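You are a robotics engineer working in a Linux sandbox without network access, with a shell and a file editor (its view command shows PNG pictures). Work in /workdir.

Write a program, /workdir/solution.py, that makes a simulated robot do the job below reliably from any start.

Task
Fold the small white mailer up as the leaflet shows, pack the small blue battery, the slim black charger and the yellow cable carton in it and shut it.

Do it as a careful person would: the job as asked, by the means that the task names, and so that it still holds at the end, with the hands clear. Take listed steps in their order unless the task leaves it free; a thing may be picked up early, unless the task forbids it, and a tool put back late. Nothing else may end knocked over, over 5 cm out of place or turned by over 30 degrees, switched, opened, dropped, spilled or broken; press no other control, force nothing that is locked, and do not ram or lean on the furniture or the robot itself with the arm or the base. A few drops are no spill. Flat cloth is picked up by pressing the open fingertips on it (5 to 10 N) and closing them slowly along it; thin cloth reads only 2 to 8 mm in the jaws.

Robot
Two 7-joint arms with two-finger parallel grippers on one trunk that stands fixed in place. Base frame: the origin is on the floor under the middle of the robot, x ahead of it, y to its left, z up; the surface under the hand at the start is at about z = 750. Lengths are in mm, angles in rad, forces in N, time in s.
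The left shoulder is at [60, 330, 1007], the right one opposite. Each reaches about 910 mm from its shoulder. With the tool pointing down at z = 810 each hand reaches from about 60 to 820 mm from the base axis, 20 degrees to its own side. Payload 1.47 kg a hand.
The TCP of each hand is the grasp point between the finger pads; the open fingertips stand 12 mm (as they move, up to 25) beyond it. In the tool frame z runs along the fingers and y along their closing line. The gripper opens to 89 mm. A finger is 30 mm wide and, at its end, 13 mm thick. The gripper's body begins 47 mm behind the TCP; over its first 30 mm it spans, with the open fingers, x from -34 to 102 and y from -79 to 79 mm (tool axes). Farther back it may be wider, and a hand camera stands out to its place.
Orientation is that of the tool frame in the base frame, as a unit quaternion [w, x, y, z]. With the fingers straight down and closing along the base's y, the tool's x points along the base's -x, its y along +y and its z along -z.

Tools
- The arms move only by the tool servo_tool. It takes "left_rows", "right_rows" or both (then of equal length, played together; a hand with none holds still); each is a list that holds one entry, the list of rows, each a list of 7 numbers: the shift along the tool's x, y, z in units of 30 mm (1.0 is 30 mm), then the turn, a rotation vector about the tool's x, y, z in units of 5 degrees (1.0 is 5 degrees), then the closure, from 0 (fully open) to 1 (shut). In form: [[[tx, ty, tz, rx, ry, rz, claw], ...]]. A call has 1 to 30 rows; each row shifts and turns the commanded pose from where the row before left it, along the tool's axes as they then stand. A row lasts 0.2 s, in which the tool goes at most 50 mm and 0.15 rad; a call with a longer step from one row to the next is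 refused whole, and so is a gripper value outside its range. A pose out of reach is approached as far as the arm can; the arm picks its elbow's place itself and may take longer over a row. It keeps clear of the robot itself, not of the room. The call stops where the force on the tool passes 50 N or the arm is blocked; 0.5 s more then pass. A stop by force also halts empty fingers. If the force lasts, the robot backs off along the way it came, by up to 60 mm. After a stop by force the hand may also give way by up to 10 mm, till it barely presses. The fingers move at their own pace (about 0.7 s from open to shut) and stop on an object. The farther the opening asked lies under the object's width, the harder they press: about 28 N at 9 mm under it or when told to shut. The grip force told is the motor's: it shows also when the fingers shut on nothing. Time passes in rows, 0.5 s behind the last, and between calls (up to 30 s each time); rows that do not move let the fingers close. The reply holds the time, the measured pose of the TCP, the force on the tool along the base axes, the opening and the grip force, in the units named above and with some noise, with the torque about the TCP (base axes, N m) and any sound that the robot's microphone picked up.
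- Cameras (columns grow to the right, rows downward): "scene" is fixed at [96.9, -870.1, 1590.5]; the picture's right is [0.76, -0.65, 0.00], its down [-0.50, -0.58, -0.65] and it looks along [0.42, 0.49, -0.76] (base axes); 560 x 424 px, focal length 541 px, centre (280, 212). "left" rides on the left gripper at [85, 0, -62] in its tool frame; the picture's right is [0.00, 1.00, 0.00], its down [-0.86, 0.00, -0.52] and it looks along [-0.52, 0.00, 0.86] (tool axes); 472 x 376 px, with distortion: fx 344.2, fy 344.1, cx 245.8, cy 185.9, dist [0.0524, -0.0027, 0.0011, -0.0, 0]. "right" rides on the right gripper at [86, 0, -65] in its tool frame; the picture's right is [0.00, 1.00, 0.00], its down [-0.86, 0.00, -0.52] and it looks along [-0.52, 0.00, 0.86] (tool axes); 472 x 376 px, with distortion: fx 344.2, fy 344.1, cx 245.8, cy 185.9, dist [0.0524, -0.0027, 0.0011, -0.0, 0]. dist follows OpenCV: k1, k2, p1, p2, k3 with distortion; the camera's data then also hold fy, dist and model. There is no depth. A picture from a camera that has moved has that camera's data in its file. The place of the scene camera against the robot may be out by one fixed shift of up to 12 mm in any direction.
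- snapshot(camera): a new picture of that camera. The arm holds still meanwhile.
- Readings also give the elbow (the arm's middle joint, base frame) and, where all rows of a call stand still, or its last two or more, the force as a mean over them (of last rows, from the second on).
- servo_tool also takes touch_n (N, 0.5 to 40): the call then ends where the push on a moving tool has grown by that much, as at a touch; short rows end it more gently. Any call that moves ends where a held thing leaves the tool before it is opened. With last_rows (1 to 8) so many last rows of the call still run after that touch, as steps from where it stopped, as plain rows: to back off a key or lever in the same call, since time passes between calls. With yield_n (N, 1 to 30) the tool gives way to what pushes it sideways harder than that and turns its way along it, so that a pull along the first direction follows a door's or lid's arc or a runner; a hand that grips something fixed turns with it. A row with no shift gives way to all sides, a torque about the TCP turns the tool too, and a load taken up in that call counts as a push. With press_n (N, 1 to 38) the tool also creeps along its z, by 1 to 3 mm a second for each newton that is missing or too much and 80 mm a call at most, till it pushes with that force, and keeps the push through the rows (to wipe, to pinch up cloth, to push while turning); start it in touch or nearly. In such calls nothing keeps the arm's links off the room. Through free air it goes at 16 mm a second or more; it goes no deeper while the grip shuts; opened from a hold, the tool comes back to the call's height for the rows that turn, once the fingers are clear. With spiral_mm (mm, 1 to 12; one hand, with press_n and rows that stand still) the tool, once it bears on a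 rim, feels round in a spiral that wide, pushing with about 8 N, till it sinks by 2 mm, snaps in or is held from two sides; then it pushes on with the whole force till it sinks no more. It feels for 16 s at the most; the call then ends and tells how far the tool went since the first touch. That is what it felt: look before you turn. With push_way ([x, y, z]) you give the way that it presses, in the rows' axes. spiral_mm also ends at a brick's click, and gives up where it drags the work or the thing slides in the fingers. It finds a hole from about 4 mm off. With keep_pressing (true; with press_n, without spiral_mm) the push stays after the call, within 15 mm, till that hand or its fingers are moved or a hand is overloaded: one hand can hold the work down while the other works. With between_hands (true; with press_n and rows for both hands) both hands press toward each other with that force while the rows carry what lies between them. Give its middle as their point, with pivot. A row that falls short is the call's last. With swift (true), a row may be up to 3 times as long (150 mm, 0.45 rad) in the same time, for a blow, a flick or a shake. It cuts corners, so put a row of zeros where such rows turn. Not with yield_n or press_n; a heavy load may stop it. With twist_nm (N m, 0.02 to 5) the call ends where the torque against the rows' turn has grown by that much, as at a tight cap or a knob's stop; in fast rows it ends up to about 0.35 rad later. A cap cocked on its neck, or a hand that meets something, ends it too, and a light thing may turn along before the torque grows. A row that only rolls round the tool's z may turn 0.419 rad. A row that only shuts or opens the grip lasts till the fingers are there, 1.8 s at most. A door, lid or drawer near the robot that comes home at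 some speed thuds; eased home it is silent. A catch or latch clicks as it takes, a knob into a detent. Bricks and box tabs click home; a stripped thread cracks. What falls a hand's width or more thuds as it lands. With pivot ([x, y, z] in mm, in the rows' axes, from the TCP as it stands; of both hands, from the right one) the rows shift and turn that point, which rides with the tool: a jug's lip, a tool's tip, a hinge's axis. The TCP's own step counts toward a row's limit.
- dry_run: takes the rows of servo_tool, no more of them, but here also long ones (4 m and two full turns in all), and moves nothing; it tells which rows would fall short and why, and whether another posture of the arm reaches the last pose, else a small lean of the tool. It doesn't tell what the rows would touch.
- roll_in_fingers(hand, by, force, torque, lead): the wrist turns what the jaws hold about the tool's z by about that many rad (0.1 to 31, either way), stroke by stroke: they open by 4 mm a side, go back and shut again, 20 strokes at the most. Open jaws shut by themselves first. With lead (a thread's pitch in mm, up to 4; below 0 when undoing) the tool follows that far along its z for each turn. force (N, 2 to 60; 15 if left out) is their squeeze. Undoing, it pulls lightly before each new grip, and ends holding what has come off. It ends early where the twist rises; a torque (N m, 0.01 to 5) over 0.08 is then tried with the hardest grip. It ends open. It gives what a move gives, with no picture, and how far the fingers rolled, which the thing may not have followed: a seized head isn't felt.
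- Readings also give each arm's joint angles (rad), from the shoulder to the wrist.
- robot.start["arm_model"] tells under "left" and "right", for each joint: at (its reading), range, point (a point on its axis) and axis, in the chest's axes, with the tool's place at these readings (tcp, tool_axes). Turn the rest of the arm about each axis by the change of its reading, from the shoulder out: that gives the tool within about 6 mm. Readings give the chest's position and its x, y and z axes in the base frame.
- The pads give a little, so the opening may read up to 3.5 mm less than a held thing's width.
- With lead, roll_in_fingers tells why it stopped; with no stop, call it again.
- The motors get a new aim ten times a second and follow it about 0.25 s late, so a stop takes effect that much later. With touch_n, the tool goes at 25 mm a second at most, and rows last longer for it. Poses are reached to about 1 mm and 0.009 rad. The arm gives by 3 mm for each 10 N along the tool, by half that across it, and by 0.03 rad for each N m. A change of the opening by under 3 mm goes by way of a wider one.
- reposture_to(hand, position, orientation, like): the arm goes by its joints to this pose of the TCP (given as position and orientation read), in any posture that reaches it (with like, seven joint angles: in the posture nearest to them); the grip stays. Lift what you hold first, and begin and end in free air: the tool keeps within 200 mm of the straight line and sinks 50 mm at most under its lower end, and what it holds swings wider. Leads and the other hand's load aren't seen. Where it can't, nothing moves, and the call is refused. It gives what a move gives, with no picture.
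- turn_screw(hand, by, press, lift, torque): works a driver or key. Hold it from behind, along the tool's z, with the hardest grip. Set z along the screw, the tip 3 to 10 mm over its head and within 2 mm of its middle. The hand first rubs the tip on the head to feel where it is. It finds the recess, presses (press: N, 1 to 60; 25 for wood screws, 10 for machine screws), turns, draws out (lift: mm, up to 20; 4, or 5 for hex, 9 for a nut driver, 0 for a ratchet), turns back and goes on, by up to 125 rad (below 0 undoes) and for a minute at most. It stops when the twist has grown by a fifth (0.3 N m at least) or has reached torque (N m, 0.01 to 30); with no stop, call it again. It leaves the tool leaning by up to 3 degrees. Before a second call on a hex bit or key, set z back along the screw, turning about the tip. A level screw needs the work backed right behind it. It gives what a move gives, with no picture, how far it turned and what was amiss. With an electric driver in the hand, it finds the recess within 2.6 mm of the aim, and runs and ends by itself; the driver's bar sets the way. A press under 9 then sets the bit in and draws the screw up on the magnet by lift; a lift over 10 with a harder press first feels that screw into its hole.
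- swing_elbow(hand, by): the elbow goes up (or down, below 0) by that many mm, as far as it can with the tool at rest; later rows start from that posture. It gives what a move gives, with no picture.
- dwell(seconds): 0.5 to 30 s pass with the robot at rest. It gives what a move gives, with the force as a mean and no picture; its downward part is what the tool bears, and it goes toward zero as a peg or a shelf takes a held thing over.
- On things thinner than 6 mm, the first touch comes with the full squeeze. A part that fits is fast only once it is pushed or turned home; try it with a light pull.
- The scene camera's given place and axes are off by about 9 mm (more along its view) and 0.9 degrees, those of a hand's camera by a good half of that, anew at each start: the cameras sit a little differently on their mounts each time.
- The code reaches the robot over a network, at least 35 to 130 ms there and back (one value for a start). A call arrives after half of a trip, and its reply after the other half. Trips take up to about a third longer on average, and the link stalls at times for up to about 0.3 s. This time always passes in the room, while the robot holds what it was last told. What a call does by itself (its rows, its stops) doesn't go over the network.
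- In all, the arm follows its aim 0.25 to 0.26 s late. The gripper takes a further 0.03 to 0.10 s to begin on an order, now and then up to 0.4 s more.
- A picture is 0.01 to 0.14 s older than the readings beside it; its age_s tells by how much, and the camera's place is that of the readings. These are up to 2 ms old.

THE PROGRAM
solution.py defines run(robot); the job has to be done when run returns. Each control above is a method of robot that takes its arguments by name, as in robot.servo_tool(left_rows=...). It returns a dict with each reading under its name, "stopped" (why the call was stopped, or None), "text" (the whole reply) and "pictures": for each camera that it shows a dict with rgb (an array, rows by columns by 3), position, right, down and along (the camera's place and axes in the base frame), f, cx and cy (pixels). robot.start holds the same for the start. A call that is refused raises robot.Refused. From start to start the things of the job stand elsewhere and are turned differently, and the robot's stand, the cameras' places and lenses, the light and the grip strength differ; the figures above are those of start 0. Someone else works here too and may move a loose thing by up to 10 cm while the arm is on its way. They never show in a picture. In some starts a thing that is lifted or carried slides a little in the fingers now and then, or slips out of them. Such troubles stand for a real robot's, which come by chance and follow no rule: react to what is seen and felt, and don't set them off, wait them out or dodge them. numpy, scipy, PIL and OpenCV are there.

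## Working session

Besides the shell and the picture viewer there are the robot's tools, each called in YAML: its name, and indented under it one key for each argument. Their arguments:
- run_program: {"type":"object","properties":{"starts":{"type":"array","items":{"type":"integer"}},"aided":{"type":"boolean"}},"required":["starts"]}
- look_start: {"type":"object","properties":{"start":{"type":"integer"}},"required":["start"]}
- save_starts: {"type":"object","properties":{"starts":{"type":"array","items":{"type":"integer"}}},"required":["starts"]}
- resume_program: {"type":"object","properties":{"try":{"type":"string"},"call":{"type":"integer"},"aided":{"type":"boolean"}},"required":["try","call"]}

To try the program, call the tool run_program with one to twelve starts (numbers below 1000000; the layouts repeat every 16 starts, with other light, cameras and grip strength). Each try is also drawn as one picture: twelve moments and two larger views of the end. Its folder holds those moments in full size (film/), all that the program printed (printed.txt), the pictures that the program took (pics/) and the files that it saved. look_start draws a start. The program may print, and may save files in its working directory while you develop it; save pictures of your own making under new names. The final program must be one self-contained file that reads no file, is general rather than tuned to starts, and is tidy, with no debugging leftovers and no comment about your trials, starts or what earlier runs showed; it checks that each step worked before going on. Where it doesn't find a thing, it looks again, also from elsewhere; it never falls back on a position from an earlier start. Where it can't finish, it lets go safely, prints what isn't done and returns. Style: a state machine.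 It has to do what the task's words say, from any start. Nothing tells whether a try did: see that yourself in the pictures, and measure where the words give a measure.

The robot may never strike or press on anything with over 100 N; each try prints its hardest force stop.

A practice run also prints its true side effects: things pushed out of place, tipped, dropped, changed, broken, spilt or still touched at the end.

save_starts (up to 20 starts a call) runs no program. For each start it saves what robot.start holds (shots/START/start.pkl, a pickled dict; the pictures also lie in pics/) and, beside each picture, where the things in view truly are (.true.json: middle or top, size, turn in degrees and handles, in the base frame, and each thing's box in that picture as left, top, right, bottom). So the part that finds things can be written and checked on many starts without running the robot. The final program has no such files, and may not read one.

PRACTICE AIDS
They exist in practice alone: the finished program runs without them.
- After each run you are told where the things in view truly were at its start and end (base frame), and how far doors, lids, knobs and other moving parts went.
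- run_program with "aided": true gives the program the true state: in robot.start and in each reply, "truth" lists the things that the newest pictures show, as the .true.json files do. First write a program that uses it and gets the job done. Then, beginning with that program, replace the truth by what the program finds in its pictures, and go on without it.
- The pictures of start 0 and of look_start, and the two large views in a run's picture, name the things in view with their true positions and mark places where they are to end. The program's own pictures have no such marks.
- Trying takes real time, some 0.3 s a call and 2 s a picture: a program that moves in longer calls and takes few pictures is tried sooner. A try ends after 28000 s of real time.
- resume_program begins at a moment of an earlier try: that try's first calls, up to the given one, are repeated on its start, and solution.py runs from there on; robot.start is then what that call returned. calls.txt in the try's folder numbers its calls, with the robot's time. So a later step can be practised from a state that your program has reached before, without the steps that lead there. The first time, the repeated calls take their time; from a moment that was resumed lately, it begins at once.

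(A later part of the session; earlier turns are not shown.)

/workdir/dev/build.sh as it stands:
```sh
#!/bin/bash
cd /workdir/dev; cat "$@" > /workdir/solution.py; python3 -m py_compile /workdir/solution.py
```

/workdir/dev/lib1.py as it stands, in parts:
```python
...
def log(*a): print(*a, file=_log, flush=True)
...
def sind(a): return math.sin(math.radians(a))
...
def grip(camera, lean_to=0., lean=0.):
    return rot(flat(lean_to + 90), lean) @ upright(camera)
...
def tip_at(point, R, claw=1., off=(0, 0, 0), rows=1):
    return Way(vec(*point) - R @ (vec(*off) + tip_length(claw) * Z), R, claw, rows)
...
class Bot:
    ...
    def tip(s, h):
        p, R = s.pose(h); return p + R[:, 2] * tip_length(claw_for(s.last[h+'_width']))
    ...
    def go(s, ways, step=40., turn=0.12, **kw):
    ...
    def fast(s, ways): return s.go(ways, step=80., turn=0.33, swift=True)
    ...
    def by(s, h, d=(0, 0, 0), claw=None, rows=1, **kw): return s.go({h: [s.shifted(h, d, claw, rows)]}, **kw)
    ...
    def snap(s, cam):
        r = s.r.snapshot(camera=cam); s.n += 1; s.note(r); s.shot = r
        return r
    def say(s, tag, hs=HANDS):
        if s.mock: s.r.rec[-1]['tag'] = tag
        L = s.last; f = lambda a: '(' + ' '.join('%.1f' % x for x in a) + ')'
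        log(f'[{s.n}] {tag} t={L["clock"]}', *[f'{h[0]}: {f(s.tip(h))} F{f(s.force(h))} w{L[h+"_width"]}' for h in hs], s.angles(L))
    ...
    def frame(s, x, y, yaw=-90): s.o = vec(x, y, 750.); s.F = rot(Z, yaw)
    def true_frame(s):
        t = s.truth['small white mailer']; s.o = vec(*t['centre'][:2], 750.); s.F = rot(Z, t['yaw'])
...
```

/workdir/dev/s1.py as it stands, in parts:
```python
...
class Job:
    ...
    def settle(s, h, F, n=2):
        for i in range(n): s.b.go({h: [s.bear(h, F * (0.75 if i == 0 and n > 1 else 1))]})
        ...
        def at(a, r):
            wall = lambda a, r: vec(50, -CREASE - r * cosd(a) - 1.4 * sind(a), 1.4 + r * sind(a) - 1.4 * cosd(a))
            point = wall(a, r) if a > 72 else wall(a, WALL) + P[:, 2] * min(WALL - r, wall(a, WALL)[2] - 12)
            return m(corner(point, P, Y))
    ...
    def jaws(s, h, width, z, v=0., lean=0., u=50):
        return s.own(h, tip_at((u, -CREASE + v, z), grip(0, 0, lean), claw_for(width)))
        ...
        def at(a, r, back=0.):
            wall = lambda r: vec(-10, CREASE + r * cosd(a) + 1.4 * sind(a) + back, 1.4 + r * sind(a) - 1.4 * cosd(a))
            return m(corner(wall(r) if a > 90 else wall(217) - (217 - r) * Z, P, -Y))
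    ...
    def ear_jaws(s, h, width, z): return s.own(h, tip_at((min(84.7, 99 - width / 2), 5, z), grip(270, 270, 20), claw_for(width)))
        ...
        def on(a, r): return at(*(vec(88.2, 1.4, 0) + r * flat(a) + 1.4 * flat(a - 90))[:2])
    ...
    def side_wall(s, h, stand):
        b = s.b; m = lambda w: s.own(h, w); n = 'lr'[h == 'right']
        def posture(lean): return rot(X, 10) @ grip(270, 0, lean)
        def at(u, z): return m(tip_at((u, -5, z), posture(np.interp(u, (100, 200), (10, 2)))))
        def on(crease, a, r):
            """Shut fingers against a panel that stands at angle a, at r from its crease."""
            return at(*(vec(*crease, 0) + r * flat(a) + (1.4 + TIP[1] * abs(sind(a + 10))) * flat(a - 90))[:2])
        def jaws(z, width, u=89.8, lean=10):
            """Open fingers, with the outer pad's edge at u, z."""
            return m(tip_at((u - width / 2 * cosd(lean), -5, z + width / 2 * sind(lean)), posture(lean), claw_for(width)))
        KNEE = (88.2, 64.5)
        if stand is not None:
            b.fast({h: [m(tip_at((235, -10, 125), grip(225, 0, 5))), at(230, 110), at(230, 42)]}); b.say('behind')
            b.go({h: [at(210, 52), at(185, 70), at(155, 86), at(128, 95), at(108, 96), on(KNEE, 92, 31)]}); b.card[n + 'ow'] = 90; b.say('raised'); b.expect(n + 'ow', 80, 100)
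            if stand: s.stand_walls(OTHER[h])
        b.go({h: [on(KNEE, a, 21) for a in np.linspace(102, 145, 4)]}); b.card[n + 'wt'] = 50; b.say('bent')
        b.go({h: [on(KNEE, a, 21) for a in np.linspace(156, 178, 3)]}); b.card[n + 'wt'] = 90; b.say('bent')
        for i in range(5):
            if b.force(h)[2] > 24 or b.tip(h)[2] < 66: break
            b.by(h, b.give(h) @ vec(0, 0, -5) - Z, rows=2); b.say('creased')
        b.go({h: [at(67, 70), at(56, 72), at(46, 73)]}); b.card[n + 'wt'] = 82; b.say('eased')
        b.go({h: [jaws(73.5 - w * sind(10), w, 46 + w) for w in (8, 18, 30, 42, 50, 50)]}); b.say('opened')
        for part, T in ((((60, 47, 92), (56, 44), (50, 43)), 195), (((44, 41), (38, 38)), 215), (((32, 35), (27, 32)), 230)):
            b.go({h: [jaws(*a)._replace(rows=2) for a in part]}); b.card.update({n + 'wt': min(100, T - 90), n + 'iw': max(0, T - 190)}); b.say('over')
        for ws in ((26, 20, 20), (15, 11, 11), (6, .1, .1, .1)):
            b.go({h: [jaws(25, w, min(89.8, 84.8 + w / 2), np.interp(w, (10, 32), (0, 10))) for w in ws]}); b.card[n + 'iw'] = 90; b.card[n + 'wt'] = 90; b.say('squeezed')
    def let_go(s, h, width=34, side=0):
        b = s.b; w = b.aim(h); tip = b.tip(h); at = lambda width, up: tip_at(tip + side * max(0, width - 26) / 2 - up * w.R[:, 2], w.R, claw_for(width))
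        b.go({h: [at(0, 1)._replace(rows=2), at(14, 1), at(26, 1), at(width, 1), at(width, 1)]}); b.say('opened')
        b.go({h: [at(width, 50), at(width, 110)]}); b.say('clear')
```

```bash
cd /workdir && cat dev/geo.py && cat dev/mock.py && cat dev/vis.py && cat runs/049*/log.txt | tail -32 | cut -c1-260 && cat runs/050*/log.txt | cut -c1-260
```

```text
import numpy as np, cv2, pickle, math
from scipy.spatial.transform import Rotation as Rot
X,Y,Z=np.eye(3)
def V(*a): return np.array(a,float)
def unit(v): v=np.asarray(v,float); return v/np.linalg.norm(v)
def rot(axis,deg): return Rot.from_rotvec(unit(axis)*math.radians(deg)).as_matrix()
def sind(a): return math.sin(math.radians(a))
def cosd(a): return math.cos(math.radians(a))
def tipz(claw): return float(np.interp(claw,[0,.125,.25,.375,.5,.625,.75,.875,1],[12.1,16.4,19.6,22.0,23.8,24.9,25.4,25.2,24.4]))
def hold(cam,lean_to=0,lean=0):
    """camera azimuth cam (deg from +u, ccw), hand leaning by lean towards azimuth lean_to"""
    x=V(cosd(cam),sind(cam),0); R=np.column_stack([x,np.cross(-Z,x),-Z])
    return rot(V(-sind(lean_to),cosd(lean_to),0),lean)@R
def at(point,R,claw=1.,off=(0,0,0)): return (V(*point)-R@(V(*off)+V(0,0,tipz(claw))),R,claw)
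H=1.4
def panels():
    P={}
    P['base']=(None,None,None,[(-88.2,-51.6),(88.2,-51.6),(88.2,51.6),(-88.2,51.6)])
    P['fw']=('base',(0,-51.6),-X,[(-84.7,-51.6),(84.7,-51.6),(84.7,-114.4),(10.5,-114.4),(7,-106.5),(0,-104),(-7,-106.5),(-10.5,-114.4),(-84.7,-114.4)])
    P['bw']=('base',(0,51.6),X,[(-84.7,51.6),(84.7,51.6),(84.7,114.4),(-84.7,114.4)])
    P['l']=('bw',(0,114.4),X,[(-77.3,114.4),(77.3,114.4),(77.3,214),(-77.3,214)])
    P['tf']=('l',(0,214),X,[(-72,214),(72,214),(72,250),(69,260),(62,266.5),(52,269),(-52,269),(-62,266.5),(-69,260),(-72,250)])
    for s,n in((1,'r'),(-1,'l')):
        m=lambda pts:[(s*a,b) for a,b in pts]
        P[n+'ow']=('base',(s*88.2,0),-s*Y,m([(88.2,-52),(151.3,-52),(151.3,52),(88.2,52)]))
        P[n+'wt']=(n+'ow',(s*151.3,0),-s*Y,m([(151.3,-48.5),(158.1,-48.5),(158.1,48.5),(151.3,48.5)]))
        P[n+'iw']=(n+'wt',(s*158.1,0),-s*Y,m([(158.1,-48.2),(217.7,-45.3),(217.7,-9),(221,-9),(221,9),(217.7,9),(217.7,45.3),(158.1,48.2)]))
        ear=[(84.7,54.3),(130,54.3),(132.5,57),(132.5,95.5),(107.5,110.3),(84.7,111.3)]
        P[n+'fe']=('fw',(s*84.7,0),-s*Y,m([(a,-b) for a,b in ear]))
        P[n+'be']=('bw',(s*84.7,0),-s*Y,m(ear))
        P[n+'lw']=('l',(s*77.3,0),-s*Y,m([(77.3,116.5),(88,118),(100,124),(112,134),(122,146),(130.5,159),(130.5,186.5),(77.3,205)]))
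    return P
PAN=panels()
def frames(ang):
    T={}
    for n,(par,piv,ax,_) in PAN.items():
        if par is None: T[n]=(np.eye(3),np.zeros(3)); continue
        R0,t0=T[par]; R=rot(ax,ang.get(n,0)); c=V(*piv,H)
        T[n]=(R0@R,R0@(c-R@c)+t0)
    return T
def _samples(poly,d=4):
    p=np.array(poly,float); out=[]
    for a,b in zip(p,np.roll(p,-1,0)):
        n=max(1,int(np.linalg.norm(b-a)/2.5)); out+= [a+(b-a)*k/n for k in range(n)]
    for x in np.arange(p[:,0].min(),p[:,0].max(),d):
        for y in np.arange(p[:,1].min(),p[:,1].max(),d):
            if cv2.pointPolygonTest(p.astype('f4'),(x,y),False)>0: out.append((x,y))
    o=np.array(out); return np.c_[o,np.full(len(o),H)]
SAM={n:_samples(v[3]) for n,v in PAN.items()}
def boxes(claw):
    w=44.45*(1-claw); t=tipz(claw); B=[]
    def add(n,lo,hi,R=np.eye(3),o=np.zeros(3)):
        lo,hi=np.minimum(lo,hi),np.maximum(lo,hi); B.append((n,o+R@(lo+hi)/2,R,(hi-lo)/2))
    for s in(1,-1):
        add('pad%+d'%s,V(-15,s*w,t-42),V(15,s*(w+8.3),t))
        add('back%+d'%s,V(-8,s*w,t-44),V(8,s*(w+13),t-8))
        add('link',V(-9,s*(w+2),t-72),V(9,s*(w+19),t-40))
        add('heel',V(-7,-8,-30),V(7,8,6),rot(X,s*38),V(0,s*(w+11),t-44))
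        add('knuckle',V(-8,s*52,-92),V(8,s*80,-45))
    add('body',V(-34,-52,-150),V(34,52,-47))
    add('xbox',V(-56,-20,-135),V(-34,20,-80))
    C=np.column_stack([[0.856,0,0.517],[0,1,0],[-0.517,0,0.856]])
    add('cam',V(-16,-16,-30),V(16,16,2),C,V(85,0,-63))
    add('arm',V(-6,-8,-45),V(6,8,45),rot(Y,48),V(65,0,-112))
    add('wrist',V(-45,-45,-290),V(45,45,-150))
    return B
def sdf(P,pose):
    p,R,claw=pose[:3]; L=(P-p)@R; out={}
    for n,c,S,h in boxes(claw):
        q=np.abs((L-c)@S)-h; d=np.linalg.norm(np.maximum(q,0),axis=1)+np.minimum(q.max(1),0)
        out[n]=min(out.get(n,1e9),d.min())
    return out
_g=np.array([(a,b,c) for a in np.linspace(-1,1,7) for b in np.linspace(-1,1,7) for c in np.linspace(-1,1,7) if max(abs(a),abs(b),abs(c))>.99])
def points(pose):
    p,R,claw=pose[:3]; return {n+str(i):(c+(_g*h)@S.T)@R.T+p for i,(n,c,S,h) in enumerate(boxes(claw))}
def handhand(a,b): return min(min(sdf(np.vstack(list(points(a).values())),b).values()),min(sdf(np.vstack(list(points(b).values())),a).values()))
def near(pose,ang,lim=12):
    T=frames(ang); out=[]
    for n,(R,t) in T.items():
        for k,d in sdf(SAM[n]@R.T+t,pose).items():
            if d-H<lim: out.append((round(d-H,1),n,k))
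    for k,P in points(pose).items():
        if P[:,2].min()<lim: out.append((round(P[:,2].min(),1),'table',k))
    return sorted(out)
def show(out): return ' '.join(f'{n}/{k}:{d:.0f}' for d,n,k in out)
# ---- arm
AM=pickle.load(open('/workdir/shots/0/start.pkl','rb'))['arm_model']
def fk(h,q):
    m=AM[h]; R=np.eye(3); t=np.zeros(3); ax=[];pt=[]
    for i in range(7):
        a,c=V(*m['axis'][i]),V(*m['point'][i]); ax.append(R@a); pt.append(R@c+t+V(0,0,1007))
        S=Rot.from_rotvec(unit(a)*(q[i]-m['at'][i])).as_matrix(); t=t+R@(c-S@c); R=R@S
    return R@V(*m['tcp'])+t+V(0,0,1007),R@np.array(m['tool_axes']).T,np.array(ax),np.array(pt)
def ik(h,p,R,q0,it=80,free7=True):
    q=np.array(q0,float); rg=np.array(AM[h]['range'])
    for _ in range(it):
        a,S,ax,pt=fk(h,q); e=np.r_[(p-a)/300,Rot.from_matrix(R@S.T).as_rotvec()]
        J=np.r_[np.cross(ax,a-pt).T/300,ax.T]; Ji=J.T@np.linalg.inv(J@J.T+1e-3*np.eye(6))
        g=np.zeros(7); g[2]=-0.2*q[2]
        d=Ji@e+(np.eye(7)-np.linalg.pinv(J)@J)@g; q+=d*min(1,0.3/max(abs(d).max(),1e-9))
        q[:6]=np.clip(q[:6],rg[:6,0],rg[:6,1])
    a,S,_,_=fk(h,q); q[6]=(q[6]+np.pi)%(2*np.pi)-np.pi
    return q,np.linalg.norm(p-a)+300*np.linalg.norm(Rot.from_matrix(R@S.T).as_rotvec())
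Q0=[0.5,0,0,2.0,0,1.2,0]
def reach(h,pose,xb=450,yb=30,yaw=-90):
    F=rot(Z,yaw); return ik(h,V(xb,yb,750)+F@pose[0],F@pose[1],Q0)
def draw(ang,poses,az=-60,el=25,size=420,sc=1.1,c0=(0,0,90)):
    d=V(cosd(el)*cosd(az),cosd(el)*sind(az),sind(el)); r=unit(np.cross(Z,d)); up=np.cross(d,r)
    im=np.full((size,size,3),(150,120,70),np.uint8); zb=np.full((size,size),-1e9); yy,xx=np.mgrid[:size,:size]
    def face(P,col):
        P=P-V(*c0); q=np.c_[size/2+sc*P@r,size/2-sc*P@up]; z=P@d
        A=np.c_[q,np.ones(len(q))]; k,_,rk,_=np.linalg.lstsq(A,z,rcond=None)
        m=np.zeros((size,size),'u1'); cv2.fillPoly(m,[np.round(q).astype('i4')],1); cv2.polylines(m,[np.round(q).astype('i4')],True,2)
        zz=np.clip(k[0]*xx+k[1]*yy+k[2],z.min(),z.max()); v=(m>0)&(zz>zb-0.3); zb[v]=zz[v]
        im[v&(m==1)]=col; im[v&(m==2)]=np.array(col)*0.5
    for n,(R,t) in frames(ang).items():
        P=np.c_[np.array(PAN[n][3]),np.full(len(PAN[n][3]),H)]@R.T+t; face(P,np.full(3,190+60*abs(R[:,2]@unit((.3,-.5,.8)))))
    for j,pose in enumerate(poses):
        p,R,claw=pose[:3]
        for n,c,S,h in boxes(claw):
            for a in range(3):
                for s in(1,-1):
                    P=np.array([np.roll([s,i,k],a) for i,k in((-1,-1),(-1,1),(1,1),(1,-1))])*h
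                    face((P@S.T+c)@R.T+p,np.array([(90,120,220),(220,100,90)][j%2])*(0.6+0.13*a))
    return im
def save(n,ims,cols=4):
    ims=list(ims); ims+=[ims[0]*0]*(-len(ims)%cols)
    cv2.imwrite('/workdir/pics/'+n+'.png',np.vstack([np.hstack(ims[i:i+cols]) for i in range(0,len(ims),cols)])[:,:,::-1])
"""kinematic replay of solution.py: clearances per call. usage: mock.py [start] [first call shown]"""
import sys,os,pickle,importlib.util; sys.path.insert(0,'/workdir/dev')
import numpy as np, geo
from geo import *
os.makedirs('/tmp/mock',exist_ok=True); os.chdir('/tmp/mock')
sp=importlib.util.spec_from_file_location('sol','/workdir/solution.py'); sol=importlib.util.module_from_spec(sp); sp.loader.exec_module(sol)
HS=('left','right')
class Fake:
    mock=True
    class Refused(Exception): pass
    def __init__(s,n):
        s.start=pickle.load(open(f'/workdir/shots/{n}/start.pkl','rb')); s.rec=[]; s.t=0
        s.start['truth']=[dict(name='small white mailer',centre=[484,35,751],yaw=-90,tilt=0)]
        s.P={h:(V(*s.start[h+'_position']),Rot.from_quat(np.roll(s.start[h+'_orientation'],-1)).as_matrix(),0.) for h in HS}
        s.q={h:np.array(s.start[h+'_joint angles']) for h in HS}; s.arm={h:sol.Arm(s.start['arm_model'][h],s.start['chest position']) for h in HS}
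    def reply(s):
        r=dict(text='',stopped=None,clock=round(s.t,1),pictures={})
        for h in HS:
            p,R,c=s.P[h]; r.update({h+'_position':p,h+'_orientation':np.roll(Rot.from_matrix(R).as_quat(),1),h+'_width':88.9*(1-c),h+'_ft_force':[0,0,0],h+'_torque':[0,0,0],h+'_gripper_force':0,h+'_joint angles':s.q[h],h+'_elbow':s.arm[h].elbow(s.q[h])})
        return r
    def snapshot(s,camera): return s.reply()
    def swing_elbow(s,hand,by):
        a=s.arm[hand]; q=s.q[hand]; s.t+=1.3
        for i in range(200):
            at,S,ax,pt=a.forward(q); J=np.r_[np.cross(ax,at-pt).T/300,ax.T]; nl=np.linalg.svd(J)[2][-1]*.02
            q1=max((q+nl,q-nl),key=lambda x:a.elbow(x)[2]); q1=a.follow(q1,*s.P[hand][:2])
            if a.elbow(q1)[2]<=a.elbow(q)[2]: break
            q=q1
        s.q[hand]=q; return s.reply()
    def dwell(s,seconds): return s.reply()
    def servo_tool(s,left_rows=None,right_rows=None,**kw):
        b=sol.BOT; rows=dict(left=left_rows,right=right_rows); n=len((left_rows or right_rows)[0]); seq=[]
        for i in range(n):
            info={}; hit=False
            for h in HS:
                if not rows[h]: continue
                w=rows[h][0][i]; p,R,c=s.P[h]
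                lim=3 if kw.get('swift') else 1
                assert 30*np.linalg.norm(w[:3])<=50*lim and np.radians(5*np.linalg.norm(w[3:6]))<=.15*lim,('row too long',w)
                s.P[h]=(p+R@V(*w[:3])*30,R@Rot.from_rotvec(np.radians(V(*w[3:6])*5)).as_matrix(),w[6])
                q=s.arm[h].follow(s.q[h],*s.P[h][:2]); e=np.linalg.norm(s.arm[h].forward(q)[0]-s.P[h][0]); s.q[h]=q; info[h]=(q.copy(),e)
                if 'touch_n' in kw: hit|=bool(near(b.loc(*s.P[h][:2])+(w[6],),b.card,0))
            seq.append((dict(s.P),info))
            if hit: break
        s.t+=.2*len(seq)+.6
        s.rec.append(dict(seq=seq,o=b.o.copy(),F=b.F.copy(),card=dict(b.card),tag=b.tag,t=s.t)); return s.reply()
def report(f,first=0,lim=5):
    for k,c in enumerate(f.rec):
        if k+1<first: continue
        nx=f.rec[min(k+1,len(f.rec)-1)]; hh=999; worst={}; j7={}; err=0; n=len(c['seq']); j4=9; lim_=set(); ey=0
        for i,(P,info) in enumerate(c['seq']):
            t=(i+1)/n; ang={a:c['card'].get(a,0)*(1-t)+nx['card'].get(a,0)*t for a in {*c['card'],*nx['card']}}
            L={h:(c['F'].T@(P[h][0]-c['o']),c['F'].T@P[h][1],P[h][2]) for h in HS}
            if np.linalg.norm(L['left'][0]-L['right'][0])<330: hh=min(hh,handhand(L['left'],L['right']))
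            for h in HS:
                if h not in info and ang==c['card']: continue
                for d,a,g in near(L[h],ang,lim):
                    if P[h][2]>.99 and g[:3] in ('pad','bac','hee','lin') and a in ('fw','base','table','lfe','lbe','rfe','rbe'): continue
                    key=h[0]+':'+a+'/'+g.rstrip('0123456789+-'); worst[key]=min(worst.get(key,99),d)
            for h,(q,e) in info.items():
                j7[h[0]]=max(j7.get(h[0],0),round(np.degrees(q[6])),key=abs); err=max(err,e); j4=min(j4,q[3]); rg=f.arm[h].m['range']; lim_.update({h[0]+str(i+1) for i in range(6) if not rg[i,0]+.1<q[i]<rg[i,1]-.1}); ey=max(ey,f.arm[h].elbow(q)[1])
        print(k+1,c['tag'],'t%.0f'%c['t'],'hh%.0f'%hh if hh<60 else '',*['%sj7=%d'%x for x in j7.items() if abs(x[1])>140],'REACH%.0f'%err if err>2 else '','LIM%s'%lim_ if lim_ else '','EY%.0f'%ey if ey>410 else '',*['%sj56=%d,%d'%(h[0],*np.degrees(q[4:6])) for h,(q,e) in info.items() if q[5]<.25],*['%s%.0f'%x for x in sorted(worst.items(),key=lambda x:x[1])[:6]])
def pics(f,calls,az=-60,el=25):
    ims=[]
    for k in calls:
        c=f.rec[k-1]; P=c['seq'][-1][0]; nx=f.rec[min(k,len(f.rec)-1)]
        ims.append(draw(nx['card'],[(c['F'].T@(P[h][0]-c['o']),c['F'].T@P[h][1],P[h][2]) for h in HS],az,el)); cv2.putText(ims[-1],str(k),(5,20),0,.7,(255,255,0),2)
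    save('a',ims,min(4,len(ims)))
if __name__=='__main__':
    f=Fake(8); sol.run(f)
    for k in eval(os.environ.get('Q','[]')): [print(k,{h:np.degrees(q).round().astype(int).tolist() for h,(q,e) in info.items()}) for P,info in f.rec[k-1]['seq']]
    report(f,int(sys.argv[1]) if len(sys.argv)>1 else 0)
    if len(sys.argv)>2: pics(f,eval(sys.argv[2]),*map(float,sys.argv[3:]))
import json,cv2,numpy as np,glob
def load(path):
    c=json.load(open(path[:-4]+'.json')); c={k:(np.array(v,float) if isinstance(v,list) else v) for k,v in c.items()}
    c['rgb']=cv2.imread(path)[:,:,::-1].copy(); return c
def project(c,P):
    P=np.asarray(P,float); d=P-c['position']; z=d@c['along']; x=d@c['right']/z; y=d@c['down']/z
    if 'dist' in c:
        k1,k2,p1,p2,k3=c['dist']; r2=x*x+y*y; g=1+k1*r2+k2*r2*r2+k3*r2**3
        x,y=x*g+2*p1*x*y+p2*(r2+2*x*x),y*g+p1*(r2+2*y*y)+2*p2*x*y
    return np.stack([c['cx']+c['f']*x,c['cy']+c.get('fy',c['f'])*y],-1),z
def ortho(c,o,u,v,ur,vr,s):
    U,V=np.meshgrid(np.arange(ur[0],ur[1],1/s),np.arange(vr[1],vr[0],-1/s))
    P=np.asarray(o,float)+U[...,None]*np.asarray(u)+V[...,None]*np.asarray(v)
    q,z=project(c,P); q[z<1]=-10
    return cv2.remap(c['rgb'],q[...,0].astype('f4'),q[...,1].astype('f4'),cv2.INTER_CUBIC)
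def grid(im,ur,vr,s,step=20):
    im=im.copy()
    for a in range(int(np.ceil(ur[0]/step))*step,ur[1],step):
        x=int((a-ur[0])*s); cv2.putText(im,str(a),(x-8,10),0,0.35,(255,255,0),1)
        for b in range(int(np.ceil(vr[0]/step))*step,vr[1],step):
            y=int((vr[1]-b)*s); im[max(y-1,0):y+1,max(x-1,0):x+1]=(255,0,0); cv2.putText(im,str(b),(0,y+3),0,0.35,(255,255,0),1)
    return im
def save(n,im): cv2.imwrite('/workdir/pics/'+n+'.png',im[:,:,::-1])
   swing right [ -21. -419. 1281.]
   swing right [ -44. -368. 1283.]
   swing right [ -34. -387. 1281.]
[25] behind t=164.8 l: (-84.8 5.0 29.0) F(-0.2 0.2 8.7) w3.1 r: (118.5 -91.9 26.7) F(0.2 0.1 -0.8) w0.0 lfe=89 lbe=89 low=31 rfe=-11 liw=1 rwt=1 llw=1 row=1 fw=83 bw=75 riw=1 l=1 M=[ 1. -0.  2.] y-90 t0
[26] ear 48 t=166.3 l: (-85.3 5.3 28.9) F(0.4 0.3 8.5) w3.1 r: (119.5 -36.7 23.0) F(0.8 -0.7 0.5) w0.0 lfe=88 rfe=41 lbe=89 low=31 rwt=1 row=1 riw=1 liw=1 llw=1 fw=83 bw=75 rbe=-17 M=[1. 3. 2.] y-87 t1
[27] ear 96 t=167.9 l: (-85.5 5.3 28.9) F(-1.3 0.6 8.6) w3.1 r: (89.7 -17.6 25.7) F(1.3 -0.6 -0.8) w0.0 rfe=101 lfe=88 lbe=89 row=1 low=31 rwt=1 liw=1 riw=1 rbe=-17 llw=1 fw=83 bw=75 M=[1. 4. 3.] y-87 t1
[28] ear 152 t=169.5 l: (-85.3 4.9 28.8) F(-0.9 0.4 9.1) w3.1 r: (58.8 -26.8 26.2) F(1.4 0.4 -0.9) w0.0 rfe=146 lfe=91 lbe=91 low=31 row=1 rwt=1 fw=83 liw=1 rbe=-17 llw=1 bw=76 riw=1 M=[-1. -2.  2.] y-91 t0
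[29] rest t=171.4 l: (-85.4 4.9 28.8) F(-1.1 -0.9 9.4) w3.1 r: (148.8 -22.0 26.7) F(-0.4 0.3 0.4) w0.0 lfe=91 riw=1 lbe=91 rwt=1 low=31 row=1 rfe=74 liw=1 fw=83 llw=1 bw=76 rbe=-17 M=[-1. -2.  1.] y-91 t0
[31] behind t=173.3 l: (-85.2 4.7 28.7) F(0.0 1.1 7.6) w3.1 r: (113.3 92.1 25.8) F(0.0 0.7 -0.3) w0.0 lfe=91 rbe=-17 lbe=91 low=31 liw=1 row=1 rwt=1 fw=83 llw=1 bw=76 riw=1 M=[-1. -2.  2.] y-91 t0
[32] ear 48 t=174.9 l: (-84.4 4.0 28.9) F(-1.0 -1.5 10.2) w3.1 r: (113.4 39.1 29.0) F(1.5 1.3 -1.2) w0.0 rbe=45 lfe=92 lbe=90 low=31 row=1 rwt=1 riw=1 liw=1 rfe=74 fw=83 llw=1 M=[-1. -6.  1.] y-93 t0
[33] ear 96 t=176.5 l: (-84.5 4.0 28.9) F(0.3 -0.4 7.7) w3.1 r: (87.3 20.0 30.1) F(2.2 0.8 -1.0) w0.0 rbe=100 lfe=92 lbe=90 low=31 row=1 rfe=74 rwt=1 liw=1 riw=1 fw=83 llw=1 M=[-1. -6.  2.] y-93 t0
[34] ear 152 t=178.1 l: (-85.1 4.4 28.9) F(-0.1 -1.1 7.6) w3.1 r: (62.1 27.2 29.5) F(0.9 -0.3 0.0) w0.0 rbe=145 lfe=91 lbe=91 low=31 rfe=84 rwt=1 liw=1 bw=76 fw=83 llw=1 M=[-1. -3.  2.] y-92 t0
[35] rest t=180.0 l: (-85.1 4.4 28.9) F(-0.7 -1.0 10.1) w3.1 r: (148.6 24.3 28.9) F(0.3 0.1 -0.9) w0.0 lfe=91 lbe=91 low=31 riw=1 rwt=1 rbe=74 liw=1 fw=83 rfe=74 llw=1 bw=76 M=[-1. -3.  1.] y-91 t0
[36] aloft t=182.2 l: (-86.4 3.6 70.1) F(0.1 -0.4 -0.4) w3.1 r: (251.1 -12.5 15.8) F(0.1 -0.9 -0.4) w0.0 lfe=90 lbe=90 low=31 riw=1 liw=1 fw=83 llw=1 bw=76 rwt=1 l=1 rfe=74 M=[-2. -3. 43.] y-91 t1
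[37] under t=183.2 l: (-86.0 3.8 70.3) F(-0.4 -0.3 -1.6) w3.1 r: (205.4 -13.4 18.7) F(-0.2 0.6 -0.2) w0.0 lfe=90 riw=1 lbe=90 low=31 rwt=1 liw=1 fw=83 llw=1 bw=76 row=1 l=1 rfe=74 M=[-2. -2. 43.] y-91 t0
[38] lifted t=184.9 l: (-85.6 4.1 29.2) F(-0.8 -0.3 1.6) w3.1 r: (195.9 -9.5 42.8) F(0.6 0.6 -1.7) w0.0 lfe=90 riw=6 lbe=90 low=31 rwt=7 liw=1 fw=83 llw=1 row=21 bw=76 rfe=74 l=1 M=[ 0. -1.  4.] y-90 t1
[39] held t=186.1 l: (-84.7 5.5 28.7) F(0.3 -0.9 10.3) w3.1 r: (198.1 -8.3 42.9) F(0.8 0.6 -0.7) w0.0 lfe=88 riw=6 lbe=89 low=31 rwt=7 liw=1 llw=1 fw=83 row=20 bw=76 rfe=74 l=1 M=[ 2. -0.  4.] y-90 t2
[40] raised t=188.3 l: (-85.1 5.7 28.7) F(-0.3 -1.3 10.1) w3.1 r: (91.6 -11.9 87.5) F(0.6 0.5 0.6) w0.0 lfe=88 riw=6 rwt=8 lbe=88 low=31 row=90 rfe=90 rbe=90 liw=1 llw=1 fw=83 M=[ 2. -0.  3.] y-90 t1
[41] rest t=190.6 l: (-85.0 5.8 28.7) F(0.2 -0.6 9.6) w3.1 r: (227.1 -7.5 71.2) F(-0.6 -0.2 -0.3) w0.0 lfe=88 lbe=88 low=31 riw=1 liw=1 llw=1 fw=84 bw=76 rwt=1 l=1 row=41 rfe=78 M=[ 2. -0.  2.] y-90 t0
[42] behind t=192.8 l: (-85.1 5.7 28.6) F(1.2 0.1 9.8) w3.1 r: (227.3 -2.1 45.0) F(0.5 0.2 -0.3) w0.0 lfe=88 lbe=88 low=31 riw=1 liw=1 rwt=1 llw=1 fw=84 bw=76 row=41 l=1 rfe=78 M=[ 1. -0.  2.] y-90 t0
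[43] raised t=194.6 l: (-85.4 5.8 28.6) F(0.8 -1.0 10.1) w3.1 r: (98.6 -0.8 94.2) F(1.1 0.1 1.1) w0.0 riw=4 lfe=88 lbe=88 low=31 rwt=5 row=89 liw=1 rfe=89 rbe=89 llw=1 fw=84 M=[1. 1. 2.] y-89 t1
[44] down t=195.6 l: (-85.2 5.9 28.1) F(-0.9 1.0 21.4) w3.1 r: (98.5 -0.8 94.3) F(0.9 -0.1 0.0) w0.0 riw=4 lfe=88 lbe=89 low=31 rwt=5 row=89 rfe=89 liw=1 rbe=89 llw=1 fw=84 M=[1. 1. 3.] y-89 t1
[45] down t=196.8 l: (-87.8 2.9 19.5) F(1.3 2.9 18.8) w3.1 r: (98.4 -0.5 94.3) F(0.6 -0.4 0.6) w0.0 riw=3 lfe=89 lbe=89 low=31 rwt=4 row=87 liw=1 rbe=89 rfe=89 fw=92 llw=1 M=[-2. -3.  2.] y-90 t1
[46] down t=198.0 l: (-87.8 1.4 15.0) F(3.5 4.6 27.2) w3.1 r: (98.6 -0.7 94.3) F(-0.1 -0.3 -1.1) w0.0 riw=3 lfe=89 lbe=89 low=31 rwt=4 row=87 liw=1 rbe=89 rfe=89 fw=93 llw=1 M=[-2. -3.  3.] y-90 t1
[47] down t=199.0 l: (-87.6 0.6 11.5) F(2.4 0.3 30.2) w3.1 r: (98.5 -0.8 94.2) F(0.5 -0.3 -0.6) w0.0 riw=3 lfe=89 lbe=89 low=24 rwt=4 rlw=-3 row=87 rfe=89 rbe=89 liw=1 llw=1 fw=93 M=[-2. -3.  3.] y-90 t1
[48] eased t=200.0 l: (-84.7 5.5 11.4) F(-0.7 0.4 15.8) w3.1 r: (101.5 4.3 94.0) F(1.7 -0.5 0.0) w0.0 riw=3 lfe=89 lbe=89 low=24 rwt=4 rlw=-4 row=87 rfe=89 rbe=89 liw=1 llw=1 fw=93 M=[1. 2. 3.] y-90 t1
[49] bent t=201.4 l: (-84.5 5.5 11.4) F(0.3 -0.5 17.7) w3.1 r: (68.5 -3.0 88.9) F(2.9 -0.7 1.1) w0.0 lfe=90 riw=21 lbe=90 low=24 rwt=34 rlw=-5 row=90 rfe=90 rbe=90 l=-4 liw=1 fw=93 M=[0. 2. 2.] y-90 t0
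[50] bent t=202.6 l: (-84.5 5.3 11.3) F(0.8 0.9 18.1) w3.1 r: (58.3 -1.9 71.3) F(3.1 -0.6 6.3) w0.0 lfe=90 riw=32 lbe=90 rwt=58 low=24 row=90 rfe=90 rlw=-2 rbe=90 l=-3 liw=1 fw=93 M=[0. 2. 1.] y-90 t0
[51] eased t=203.6 l: (-84.6 5.3 11.2) F(0.0 0.0 18.6) w3.1 r: (46.4 -4.8 73.2) F(0.7 -0.0 1.3) w0.0 lfe=90 riw=29 lbe=90 low=24 rwt=59 row=90 rfe=90 l=-3 rlw=-2 rbe=90 fw=93 liw=1 M=[0. 2. 1.] y-90 t0
[52] opened t=205.4 l: (-84.5 5.2 11.2) F(0.2 -0.7 17.3) w3.1 r: (70.9 -2.9 68.5) F(-1.1 -1.2 1.1) w50.1 lfe=90 rwt=59 riw=29 lbe=90 low=24 row=90 rfe=90 rlw=-2 rbe=90 liw=1 fw=93 l=-2 M=[0. 2. 1.] y-90 t0
   ODD 53 ['stopped in row 6 (right hand): the held thing left the tool; the commanded pose is now the measured one'] 
ABORT stopped
[1] bent t=200.2 l: (-85.7 2.7 11.1) F(-2.7 -3.0 21.0) w3.1 r: (76.0 -4.0 83.5) F(6.0 2.8 3.1) w0.0 lfe=90 riw=34 lbe=90 low=24 rwt=21 rlw=-7 row=90 rfe=90 rbe=90 fw=93 liw=1 l=-7 llw=1 M=[-1. -2.  2.] y-91 t0
[2] bent t=201.4 l: (-85.6 2.7 11.1) F(-2.4 -2.6 20.7) w3.1 r: (68.2 -4.1 73.5) F(5.2 -0.1 8.8) w0.0 lfe=91 rwt=47 lbe=90 riw=41 low=24 row=90 rlw=-3 rfe=90 rbe=90 l=-4 fw=93 liw=1 llw=1 M=[-1. -2.  1.] y-91 t0
[3] creased t=202.4 l: (-85.6 2.7 11.1) F(-2.7 -1.5 20.9) w3.1 r: (67.3 -4.2 71.4) F(4.8 2.8 10.6) w0.0 lfe=91 rwt=56 lbe=90 riw=38 low=24 row=90 rlw=-2 rfe=90 rbe=90 l=-3 fw=93 liw=1 llw=1 M=[-1. -2.  1.] y-91 t0
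[4] creased t=203.4 l: (-85.6 2.7 11.1) F(-2.4 -2.1 20.9) w3.1 r: (67.2 -4.3 70.9) F(2.6 3.0 14.4) w0.0 lfe=91 rwt=63 lbe=90 riw=30 low=24 row=90 rlw=-2 rfe=90 rbe=90 l=-2 fw=93 liw=1 llw=1 M=[-1. -2.  1.] y-91 t0
[5] creased t=204.4 l: (-85.5 2.7 11.1) F(-2.7 -2.4 21.2) w3.1 r: (67.0 -4.3 70.5) F(4.2 3.0 20.2) w0.0 lfe=91 rwt=68 lbe=90 riw=24 low=24 row=90 rlw=-2 rfe=90 rbe=90 l=-2 fw=93 liw=1 llw=1 M=[-1. -2.  1.] y-91 t0
[6] creased t=205.4 l: (-85.5 2.7 11.0) F(-2.0 -0.8 21.3) w3.1 r: (66.9 -4.5 70.2) F(4.6 2.0 28.6) w0.0 lfe=91 rwt=69 lbe=90 riw=23 low=24 row=90 rlw=-2 rfe=90 rbe=90 l=-2 fw=93 liw=1 llw=1 M=[-1. -2.  1.] y-91 t0
[7] eased t=206.6 l: (-85.4 2.8 11.0) F(-2.1 -1.5 22.0) w3.1 r: (45.4 -7.8 72.2) F(0.6 0.2 1.1) w0.0 lfe=91 riw=28 lbe=90 low=24 rwt=62 row=90 rfe=90 rlw=-2 l=-2 rbe=90 fw=93 liw=1 llw=1 M=[-1. -2.  1.] y-91 t0
[8] opened t=208.4 l: (-85.4 2.8 10.8) F(-2.3 -2.8 20.7) w3.1 r: (71.2 -7.2 69.5) F(0.5 0.4 2.0) w50.3 lfe=91 lbe=90 riw=37 low=24 rwt=80 rfe=90 rlw=-1 rbe=88 row=50 fw=93 liw=1 l=-1 llw=1 M=[-1. -2.  1.] y-91 t0
[9] over t=210.2 l: (-85.9 2.9 10.7) F(-3.4 -1.7 19.3) w3.1 r: (75.7 -4.9 64.7) F(18.2 -9.4 27.8) w46.7 lfe=91 riw=18 lbe=90 low=24 rwt=97 rfe=90 rlw=-1 rbe=88 row=50 fw=93 liw=1 llw=1 bw=92 M=[-2. -1.  1.] y-91 t0
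[10] over t=211.6 l: (-87.4 3.2 10.5) F(-5.7 -2.4 21.3) w3.1 r: (74.1 -0.5 53.9) F(0.2 4.3 7.9) w45.6 riw=26 lfe=91 lbe=91 low=24 rwt=90 rfe=90 rbe=90 row=50 rlw=-1 fw=93 liw=1 llw=1 bw=92 M=[-3.  0.  1.] y-90 t0
[11] over t=213.1 l: (-87.2 3.2 10.4) F(-3.7 1.4 19.3) w3.1 r: (66.4 -1.8 39.6) F(-7.3 1.5 12.6) w37.0 lfe=91 riw=37 lbe=91 low=24 rfe=90 rbe=88 row=49 rwt=80 rlw=-1 fw=93 liw=1 bw=92 llw=1 M=[-3.  0.  1.] y-90 t0
[12] squeezed t=214.3 l: (-87.0 3.2 10.3) F(-4.1 -1.6 19.6) w3.1 r: (77.7 -3.8 28.9) F(-2.7 2.4 3.2) w35.0 lfe=91 riw=37 rfe=90 lbe=91 low=24 rbe=87 row=34 rwt=86 rlw=-1 fw=93 liw=1 llw=1 bw=92 M=[-3.  0.  1.] y-90 t0
[13] squeezed t=215.5 l: (-86.9 3.2 10.3) F(-3.8 -0.4 19.3) w3.1 r: (81.0 -4.4 29.0) F(-3.0 -0.5 5.4) w35.0 lfe=91 riw=37 rfe=89 lbe=91 low=24 rbe=87 row=34 rwt=86 rlw=-1 fw=93 liw=1 llw=1 bw=92 M=[-3.  0.  1.] y-90 t0
[14] squeezed t=221.7 l: (-86.7 3.2 9.6) F(-3.0 -0.3 17.7) w3.1 r: (81.3 -4.3 28.0) F(-2.8 0.6 6.5) w35.0 lfe=91 riw=37 rfe=89 lbe=91 low=22 rbe=87 row=34 rwt=87 rlw=-1 fw=93 liw=1 llw=1 bw=92 M=[-3.  0.  1.] y-90 t0
[15] opened t=233.1 l: (-86.3 3.2 9.4) F(-2.6 -0.1 17.6) w3.1 r: (77.2 -4.0 31.7) F(-0.2 0.3 4.9) w38.3 lfe=91 rfe=88 lbe=91 riw=35 low=20 rbe=88 row=23 rwt=97 rlw=-1 fw=93 liw=1 llw=1 bw=93 M=[-2.  0.  1.] y-90 t0
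[16] clear t=235.0 l: (-86.3 3.1 9.4) F(-2.6 -0.7 17.4) w3.1 r: (77.9 -22.9 137.5) F(-0.2 -0.2 -0.1) w33.3 lfe=91 lbe=91 low=20 rlw=-1 fw=93 liw=1 llw=1 bw=93 riw=19 tf=1 l=-1 rfe=88 rwt=52 M=[-2.  0.  2.] y-90 t0
```

View /workdir/start0/pics/000_scene.png

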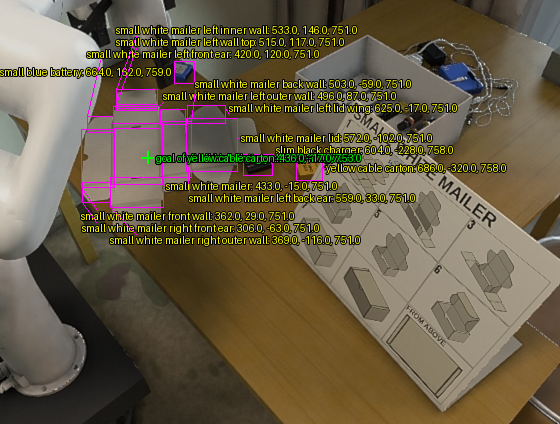

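```bash
cd /workdir
python3 - <<'E'
import re
p='/workdir/dev/s1.py'; t=open(p).read()
a=t.index("        b.go({h: [on(KNEE, a, 21) for a in np.linspace(102, 145, 4)]})"); b_=t.index("        for part, T in ((((60, 47, 92)")
t=t[:a]+'''        b.go({h: [on(KNEE, a, 29) for a in np.linspace(102, 145, 4)]}); b.card[n + 'wt'] = 50; b.say('bent')
        b.go({h: [on(KNEE, a, 29) for a in np.linspace(156, 172, 2)] + [at(52, 72), at(48, 71)]}); b.card[n + 'wt'] = 85; b.say('bent')
        b.go({h: [jaws(71.5 - w * sind(10), w, 48 + w) for w in (8, 18, 30, 42, 52, 52)]}); b.say('opened')
'''+t[b_:]
t=t.replace("((((60, 47, 92), (56, 44), (50, 43)), 195)","((((57, 50, 97), (55, 44), (50, 43)), 195)")
open(p,'w').write(t)
E
cat > dev/r1.py <<'E'
def run(robot):
    j = Job(robot); b = j.b; W, A = 'right', 'left'
    try:
        b.frame(401, 33); b.card.update(fw=88, bw=88, lfe=90, lbe=90, rfe=90, rbe=90, row=90, low=25)
        if b.mock: b.fast({A: [j.ear_jaws(A, 0, 11)], W: [tip_at((100, 0, 94), grip(200)), tip_at((100, 0, 94), grip(270, 0, 10))]})
        else: b.true_frame()
        b.say('start'); z = b.tip(A)[2]
        j.settle(A, 7 * Z, 1); b.say('eased')
        for i in range(3):
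            d = z + 4.5 - b.tip(A)[2]
            if d < 1: break
            b.by(A, (0, 0, d + 0.5), rows=2); b.say('eased')
        j.side_wall(W, None); j.let_go(W, 34, -X); b.snap(W)
    except (RuntimeError, AssertionError) as e: log('ABORT', e)
E
dev/build.sh lib1.py s1.py r1.py && python3 dev/mock.py | cut -c1-200
```

```text
1 start t2 hh23 lj7=-145 rj7=-152 REACH6   lj56=-55,10 r:tf/knuckle-9 r:riw/pad-5 r:riw/heel-3 r:riw/back-2 r:l/knuckle-2 r:riw/link-2
2 eased t3     lj56=-55,10 l:low/pad1 l:fw/body2 l:lfe/body4
3 eased t4     lj56=-53,11 l:low/pad3 l:fw/body4
4 bent t6 hh33 rj7=-145    r:riw/pad-3 r:riw/back1
5 bent t7 hh14 rj7=-141    r:riw/pad-5 r:riw/back-2
6 opened t9 hh18 rj7=-142    r:riw/pad-3 r:rwt/pad-3 r:row/pad0
7 over t11 hh8 rj7=-146    r:riw/pad-1 r:row/pad-0 r:row/back1 r:rwt/pad1 r:rwt/back2 r:rfe/pad3
8 over t12 hh7 rj7=-151    r:riw/pad-2 r:row/pad-0 r:row/back1 r:rwt/pad2 r:rwt/back2 r:rbe/pad3
9 over t14 hh10 rj7=-155    rj56=18,14 r:riw/pad-3 r:row/pad-0 r:riw/back-0 r:row/back1 r:rbe/pad3 r:rfe/pad3
10 squeezed t15 hh10 rj7=-149    r:riw/pad-2 r:row/pad0 r:riw/back1 r:row/back1 r:rwt/pad3 r:rwt/back3
11 squeezed t16 hh10    r:row/pad0 r:row/back0 r:rwt/back0 r:rwt/pad0 r:riw/pad1 r:riw/back1
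12 squeezed t17 hh9    r:riw/back-5 r:riw/pad-5 r:row/back-5 r:row/pad-5 r:rwt/back-5 r:rwt/pad-5
13 opened t19 hh5    r:riw/back-5 r:riw/pad-5 r:row/back-5 r:row/pad-5 r:rwt/back-5 r:rwt/pad-5
14 clear t21 hh5   
```

resume_program:
  try: "049_start8"
  call: 129
  aided: true

```text
start 8: the program ran to its end; ended at 226 s after 17 calls; force stops 0; side effects: spares mailer left front ear is still touched; spares mailer left back ear is still touched; spares mailer left side is still touched; picture: runs/051_start8/film.png
truly, at the start (base frame, mm): small white mailer middle [484.0, 35.0, 751.0], turned -89.0 degrees; small blue battery middle [651.0, 280.0, 759.0], turned -34.0 degrees; small white mailer inside top [488.0, 35.0, 753.0], turned -89.0 degrees; slim black charger middle [575.0, -246.0, 758.0], turned 107.0 degrees; yellow cable carton middle [587.0, -321.0, 758.0], turned -111.0 degrees; small white mailer left front ear middle [401.0, 141.0, 751.0], turned to -0.0 degrees (shut 90.0, open 0.0); small white mailer left outer wall middle [482.0, 155.0, 751.0], turned to -0.0 degrees (shut 90.0, open 0.0); small white mailer left wall top middle [482.0, 190.0, 751.0], turned to -0.0 degrees (shut 90.0, open 0.0); small white mailer left inner wall middle [481.0, 224.0, 751.0], turned to 0.0 degrees (shut 90.0, open 0.0); small white mailer front wall middle [401.0, 34.0, 751.0], turned to 0.0 degrees (shut 90.0, open 0.0); small white mailer left back ear middle [564.0, 143.0, 751.0], turned to 0.0 degrees (shut 90.0, open 0.0); small white mailer right inner wall middle [486.0, -154.0, 751.0], turned to 0.0 degrees (shut 90.0, open 0.0); small white mailer right wall top middle [485.0, -120.0, 751.0], turned to -0.0 degrees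 (shut 90.0, open 0.0); small white mailer back wall middle [567.0, 36.0, 751.0], turned to -0.0 degrees (shut 90.0, open 0.0); small white mailer right front ear middle [403.0, -74.0, 751.0], turned to -0.0 degrees (shut 90.0, open 0.0); small white mailer right outer wall middle [485.0, -85.0, 751.0], turned to -0.0 degrees (shut 90.0, open 0.0)
truly, at the end (base frame, mm): small white mailer middle [398.0, 37.0, 755.0], turned -90.0 degrees; small blue battery middle [651.0, 280.0, 759.0], turned -34.0 degrees; small white mailer inside top [402.0, 37.0, 756.0], turned -90.0 degrees; slim black charger middle [575.0, -246.0, 758.0], turned 107.0 degrees; yellow cable carton middle [587.0, -321.0, 758.0], turned -111.0 degrees; small white mailer left front ear middle [369.0, 121.0, 785.0], turned to 90.1 degrees (shut 90.0, open 0.0); small white mailer left back ear middle [426.0, 121.0, 785.0], turned to 90.1 degrees (shut 90.0, open 0.0); small white mailer left outer wall middle [397.0, 152.0, 771.0], turned to 30.0 degrees (shut 90.0, open 0.0); small white mailer left wall top middle [397.0, 182.0, 788.0], turned to 1.1 degrees (shut 90.0, open 0.0); small white mailer right lid wing middle [449.0, -64.0, 868.0], turned to -1.4 degrees (shut 90.0, open 0.0); small white mailer left inner wall middle [397.0, 211.0, 807.0], turned to 1.1 degrees (shut 90.0, open 0.0); small white mailer front wall middle [347.0, 36.0, 786.0], turned to 91.2 degrees (shut 90.0, open 0.0); small white mailer back wall middle [448.0, 37.0, 787.0], turned to 91.1 degrees (shut 90.0, open 0.0); small white mailer right inner wall middle [398.0, -110.0, 815.0], turned to 6.7 degrees (shut 90.0, open 0.0); small white mailer tuck flap middle [448.0, 36.0, 946.0], turned to 1.1 degrees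 (shut 90.0, open 0.0); small white mailer lid middle [448.0, 37.0, 868.0], turned to -1.4 degrees (shut 90.0, open 0.0)
truly, parts that move: small white mailer left front ear turns from 90 (shut) to 0 (open) degrees: -0 at the start, -0 to 94.6 on the way, 90.1 at the end; small white mailer left outer wall turns from 90 (shut) to 0 (open) degrees: -0 at the start, -0 to 30.8 on the way, 30 at the end; small white mailer left wall top turns from 90 (shut) to 0 (open) degrees: -0 at the start, -0 to 1.1 on the way, 1.1 at the end; small white mailer left inner wall turns from 90 (shut) to 0 (open) degrees: 0 at the start, 0 to 1.2 on the way, 1.1 at the end; small white mailer front wall turns from 90 (shut) to 0 (open) degrees: 0 at the start, 0 to 92.7 on the way, 91.2 at the end; small white mailer left back ear turns from 90 (shut) to 0 (open) degrees: 0 at the start, 0 to 94.6 on the way, 90.1 at the end; small white mailer right inner wall turns from 90 (shut) to 0 (open) degrees: 0 at the start, -0.6 to 22.6 on the way, 6.7 at the end; small white mailer right wall top turns from 90 (shut) to 0 (open) degrees: -0 at the start, -0 to 116.1 on the way, 116.1 at the end
```

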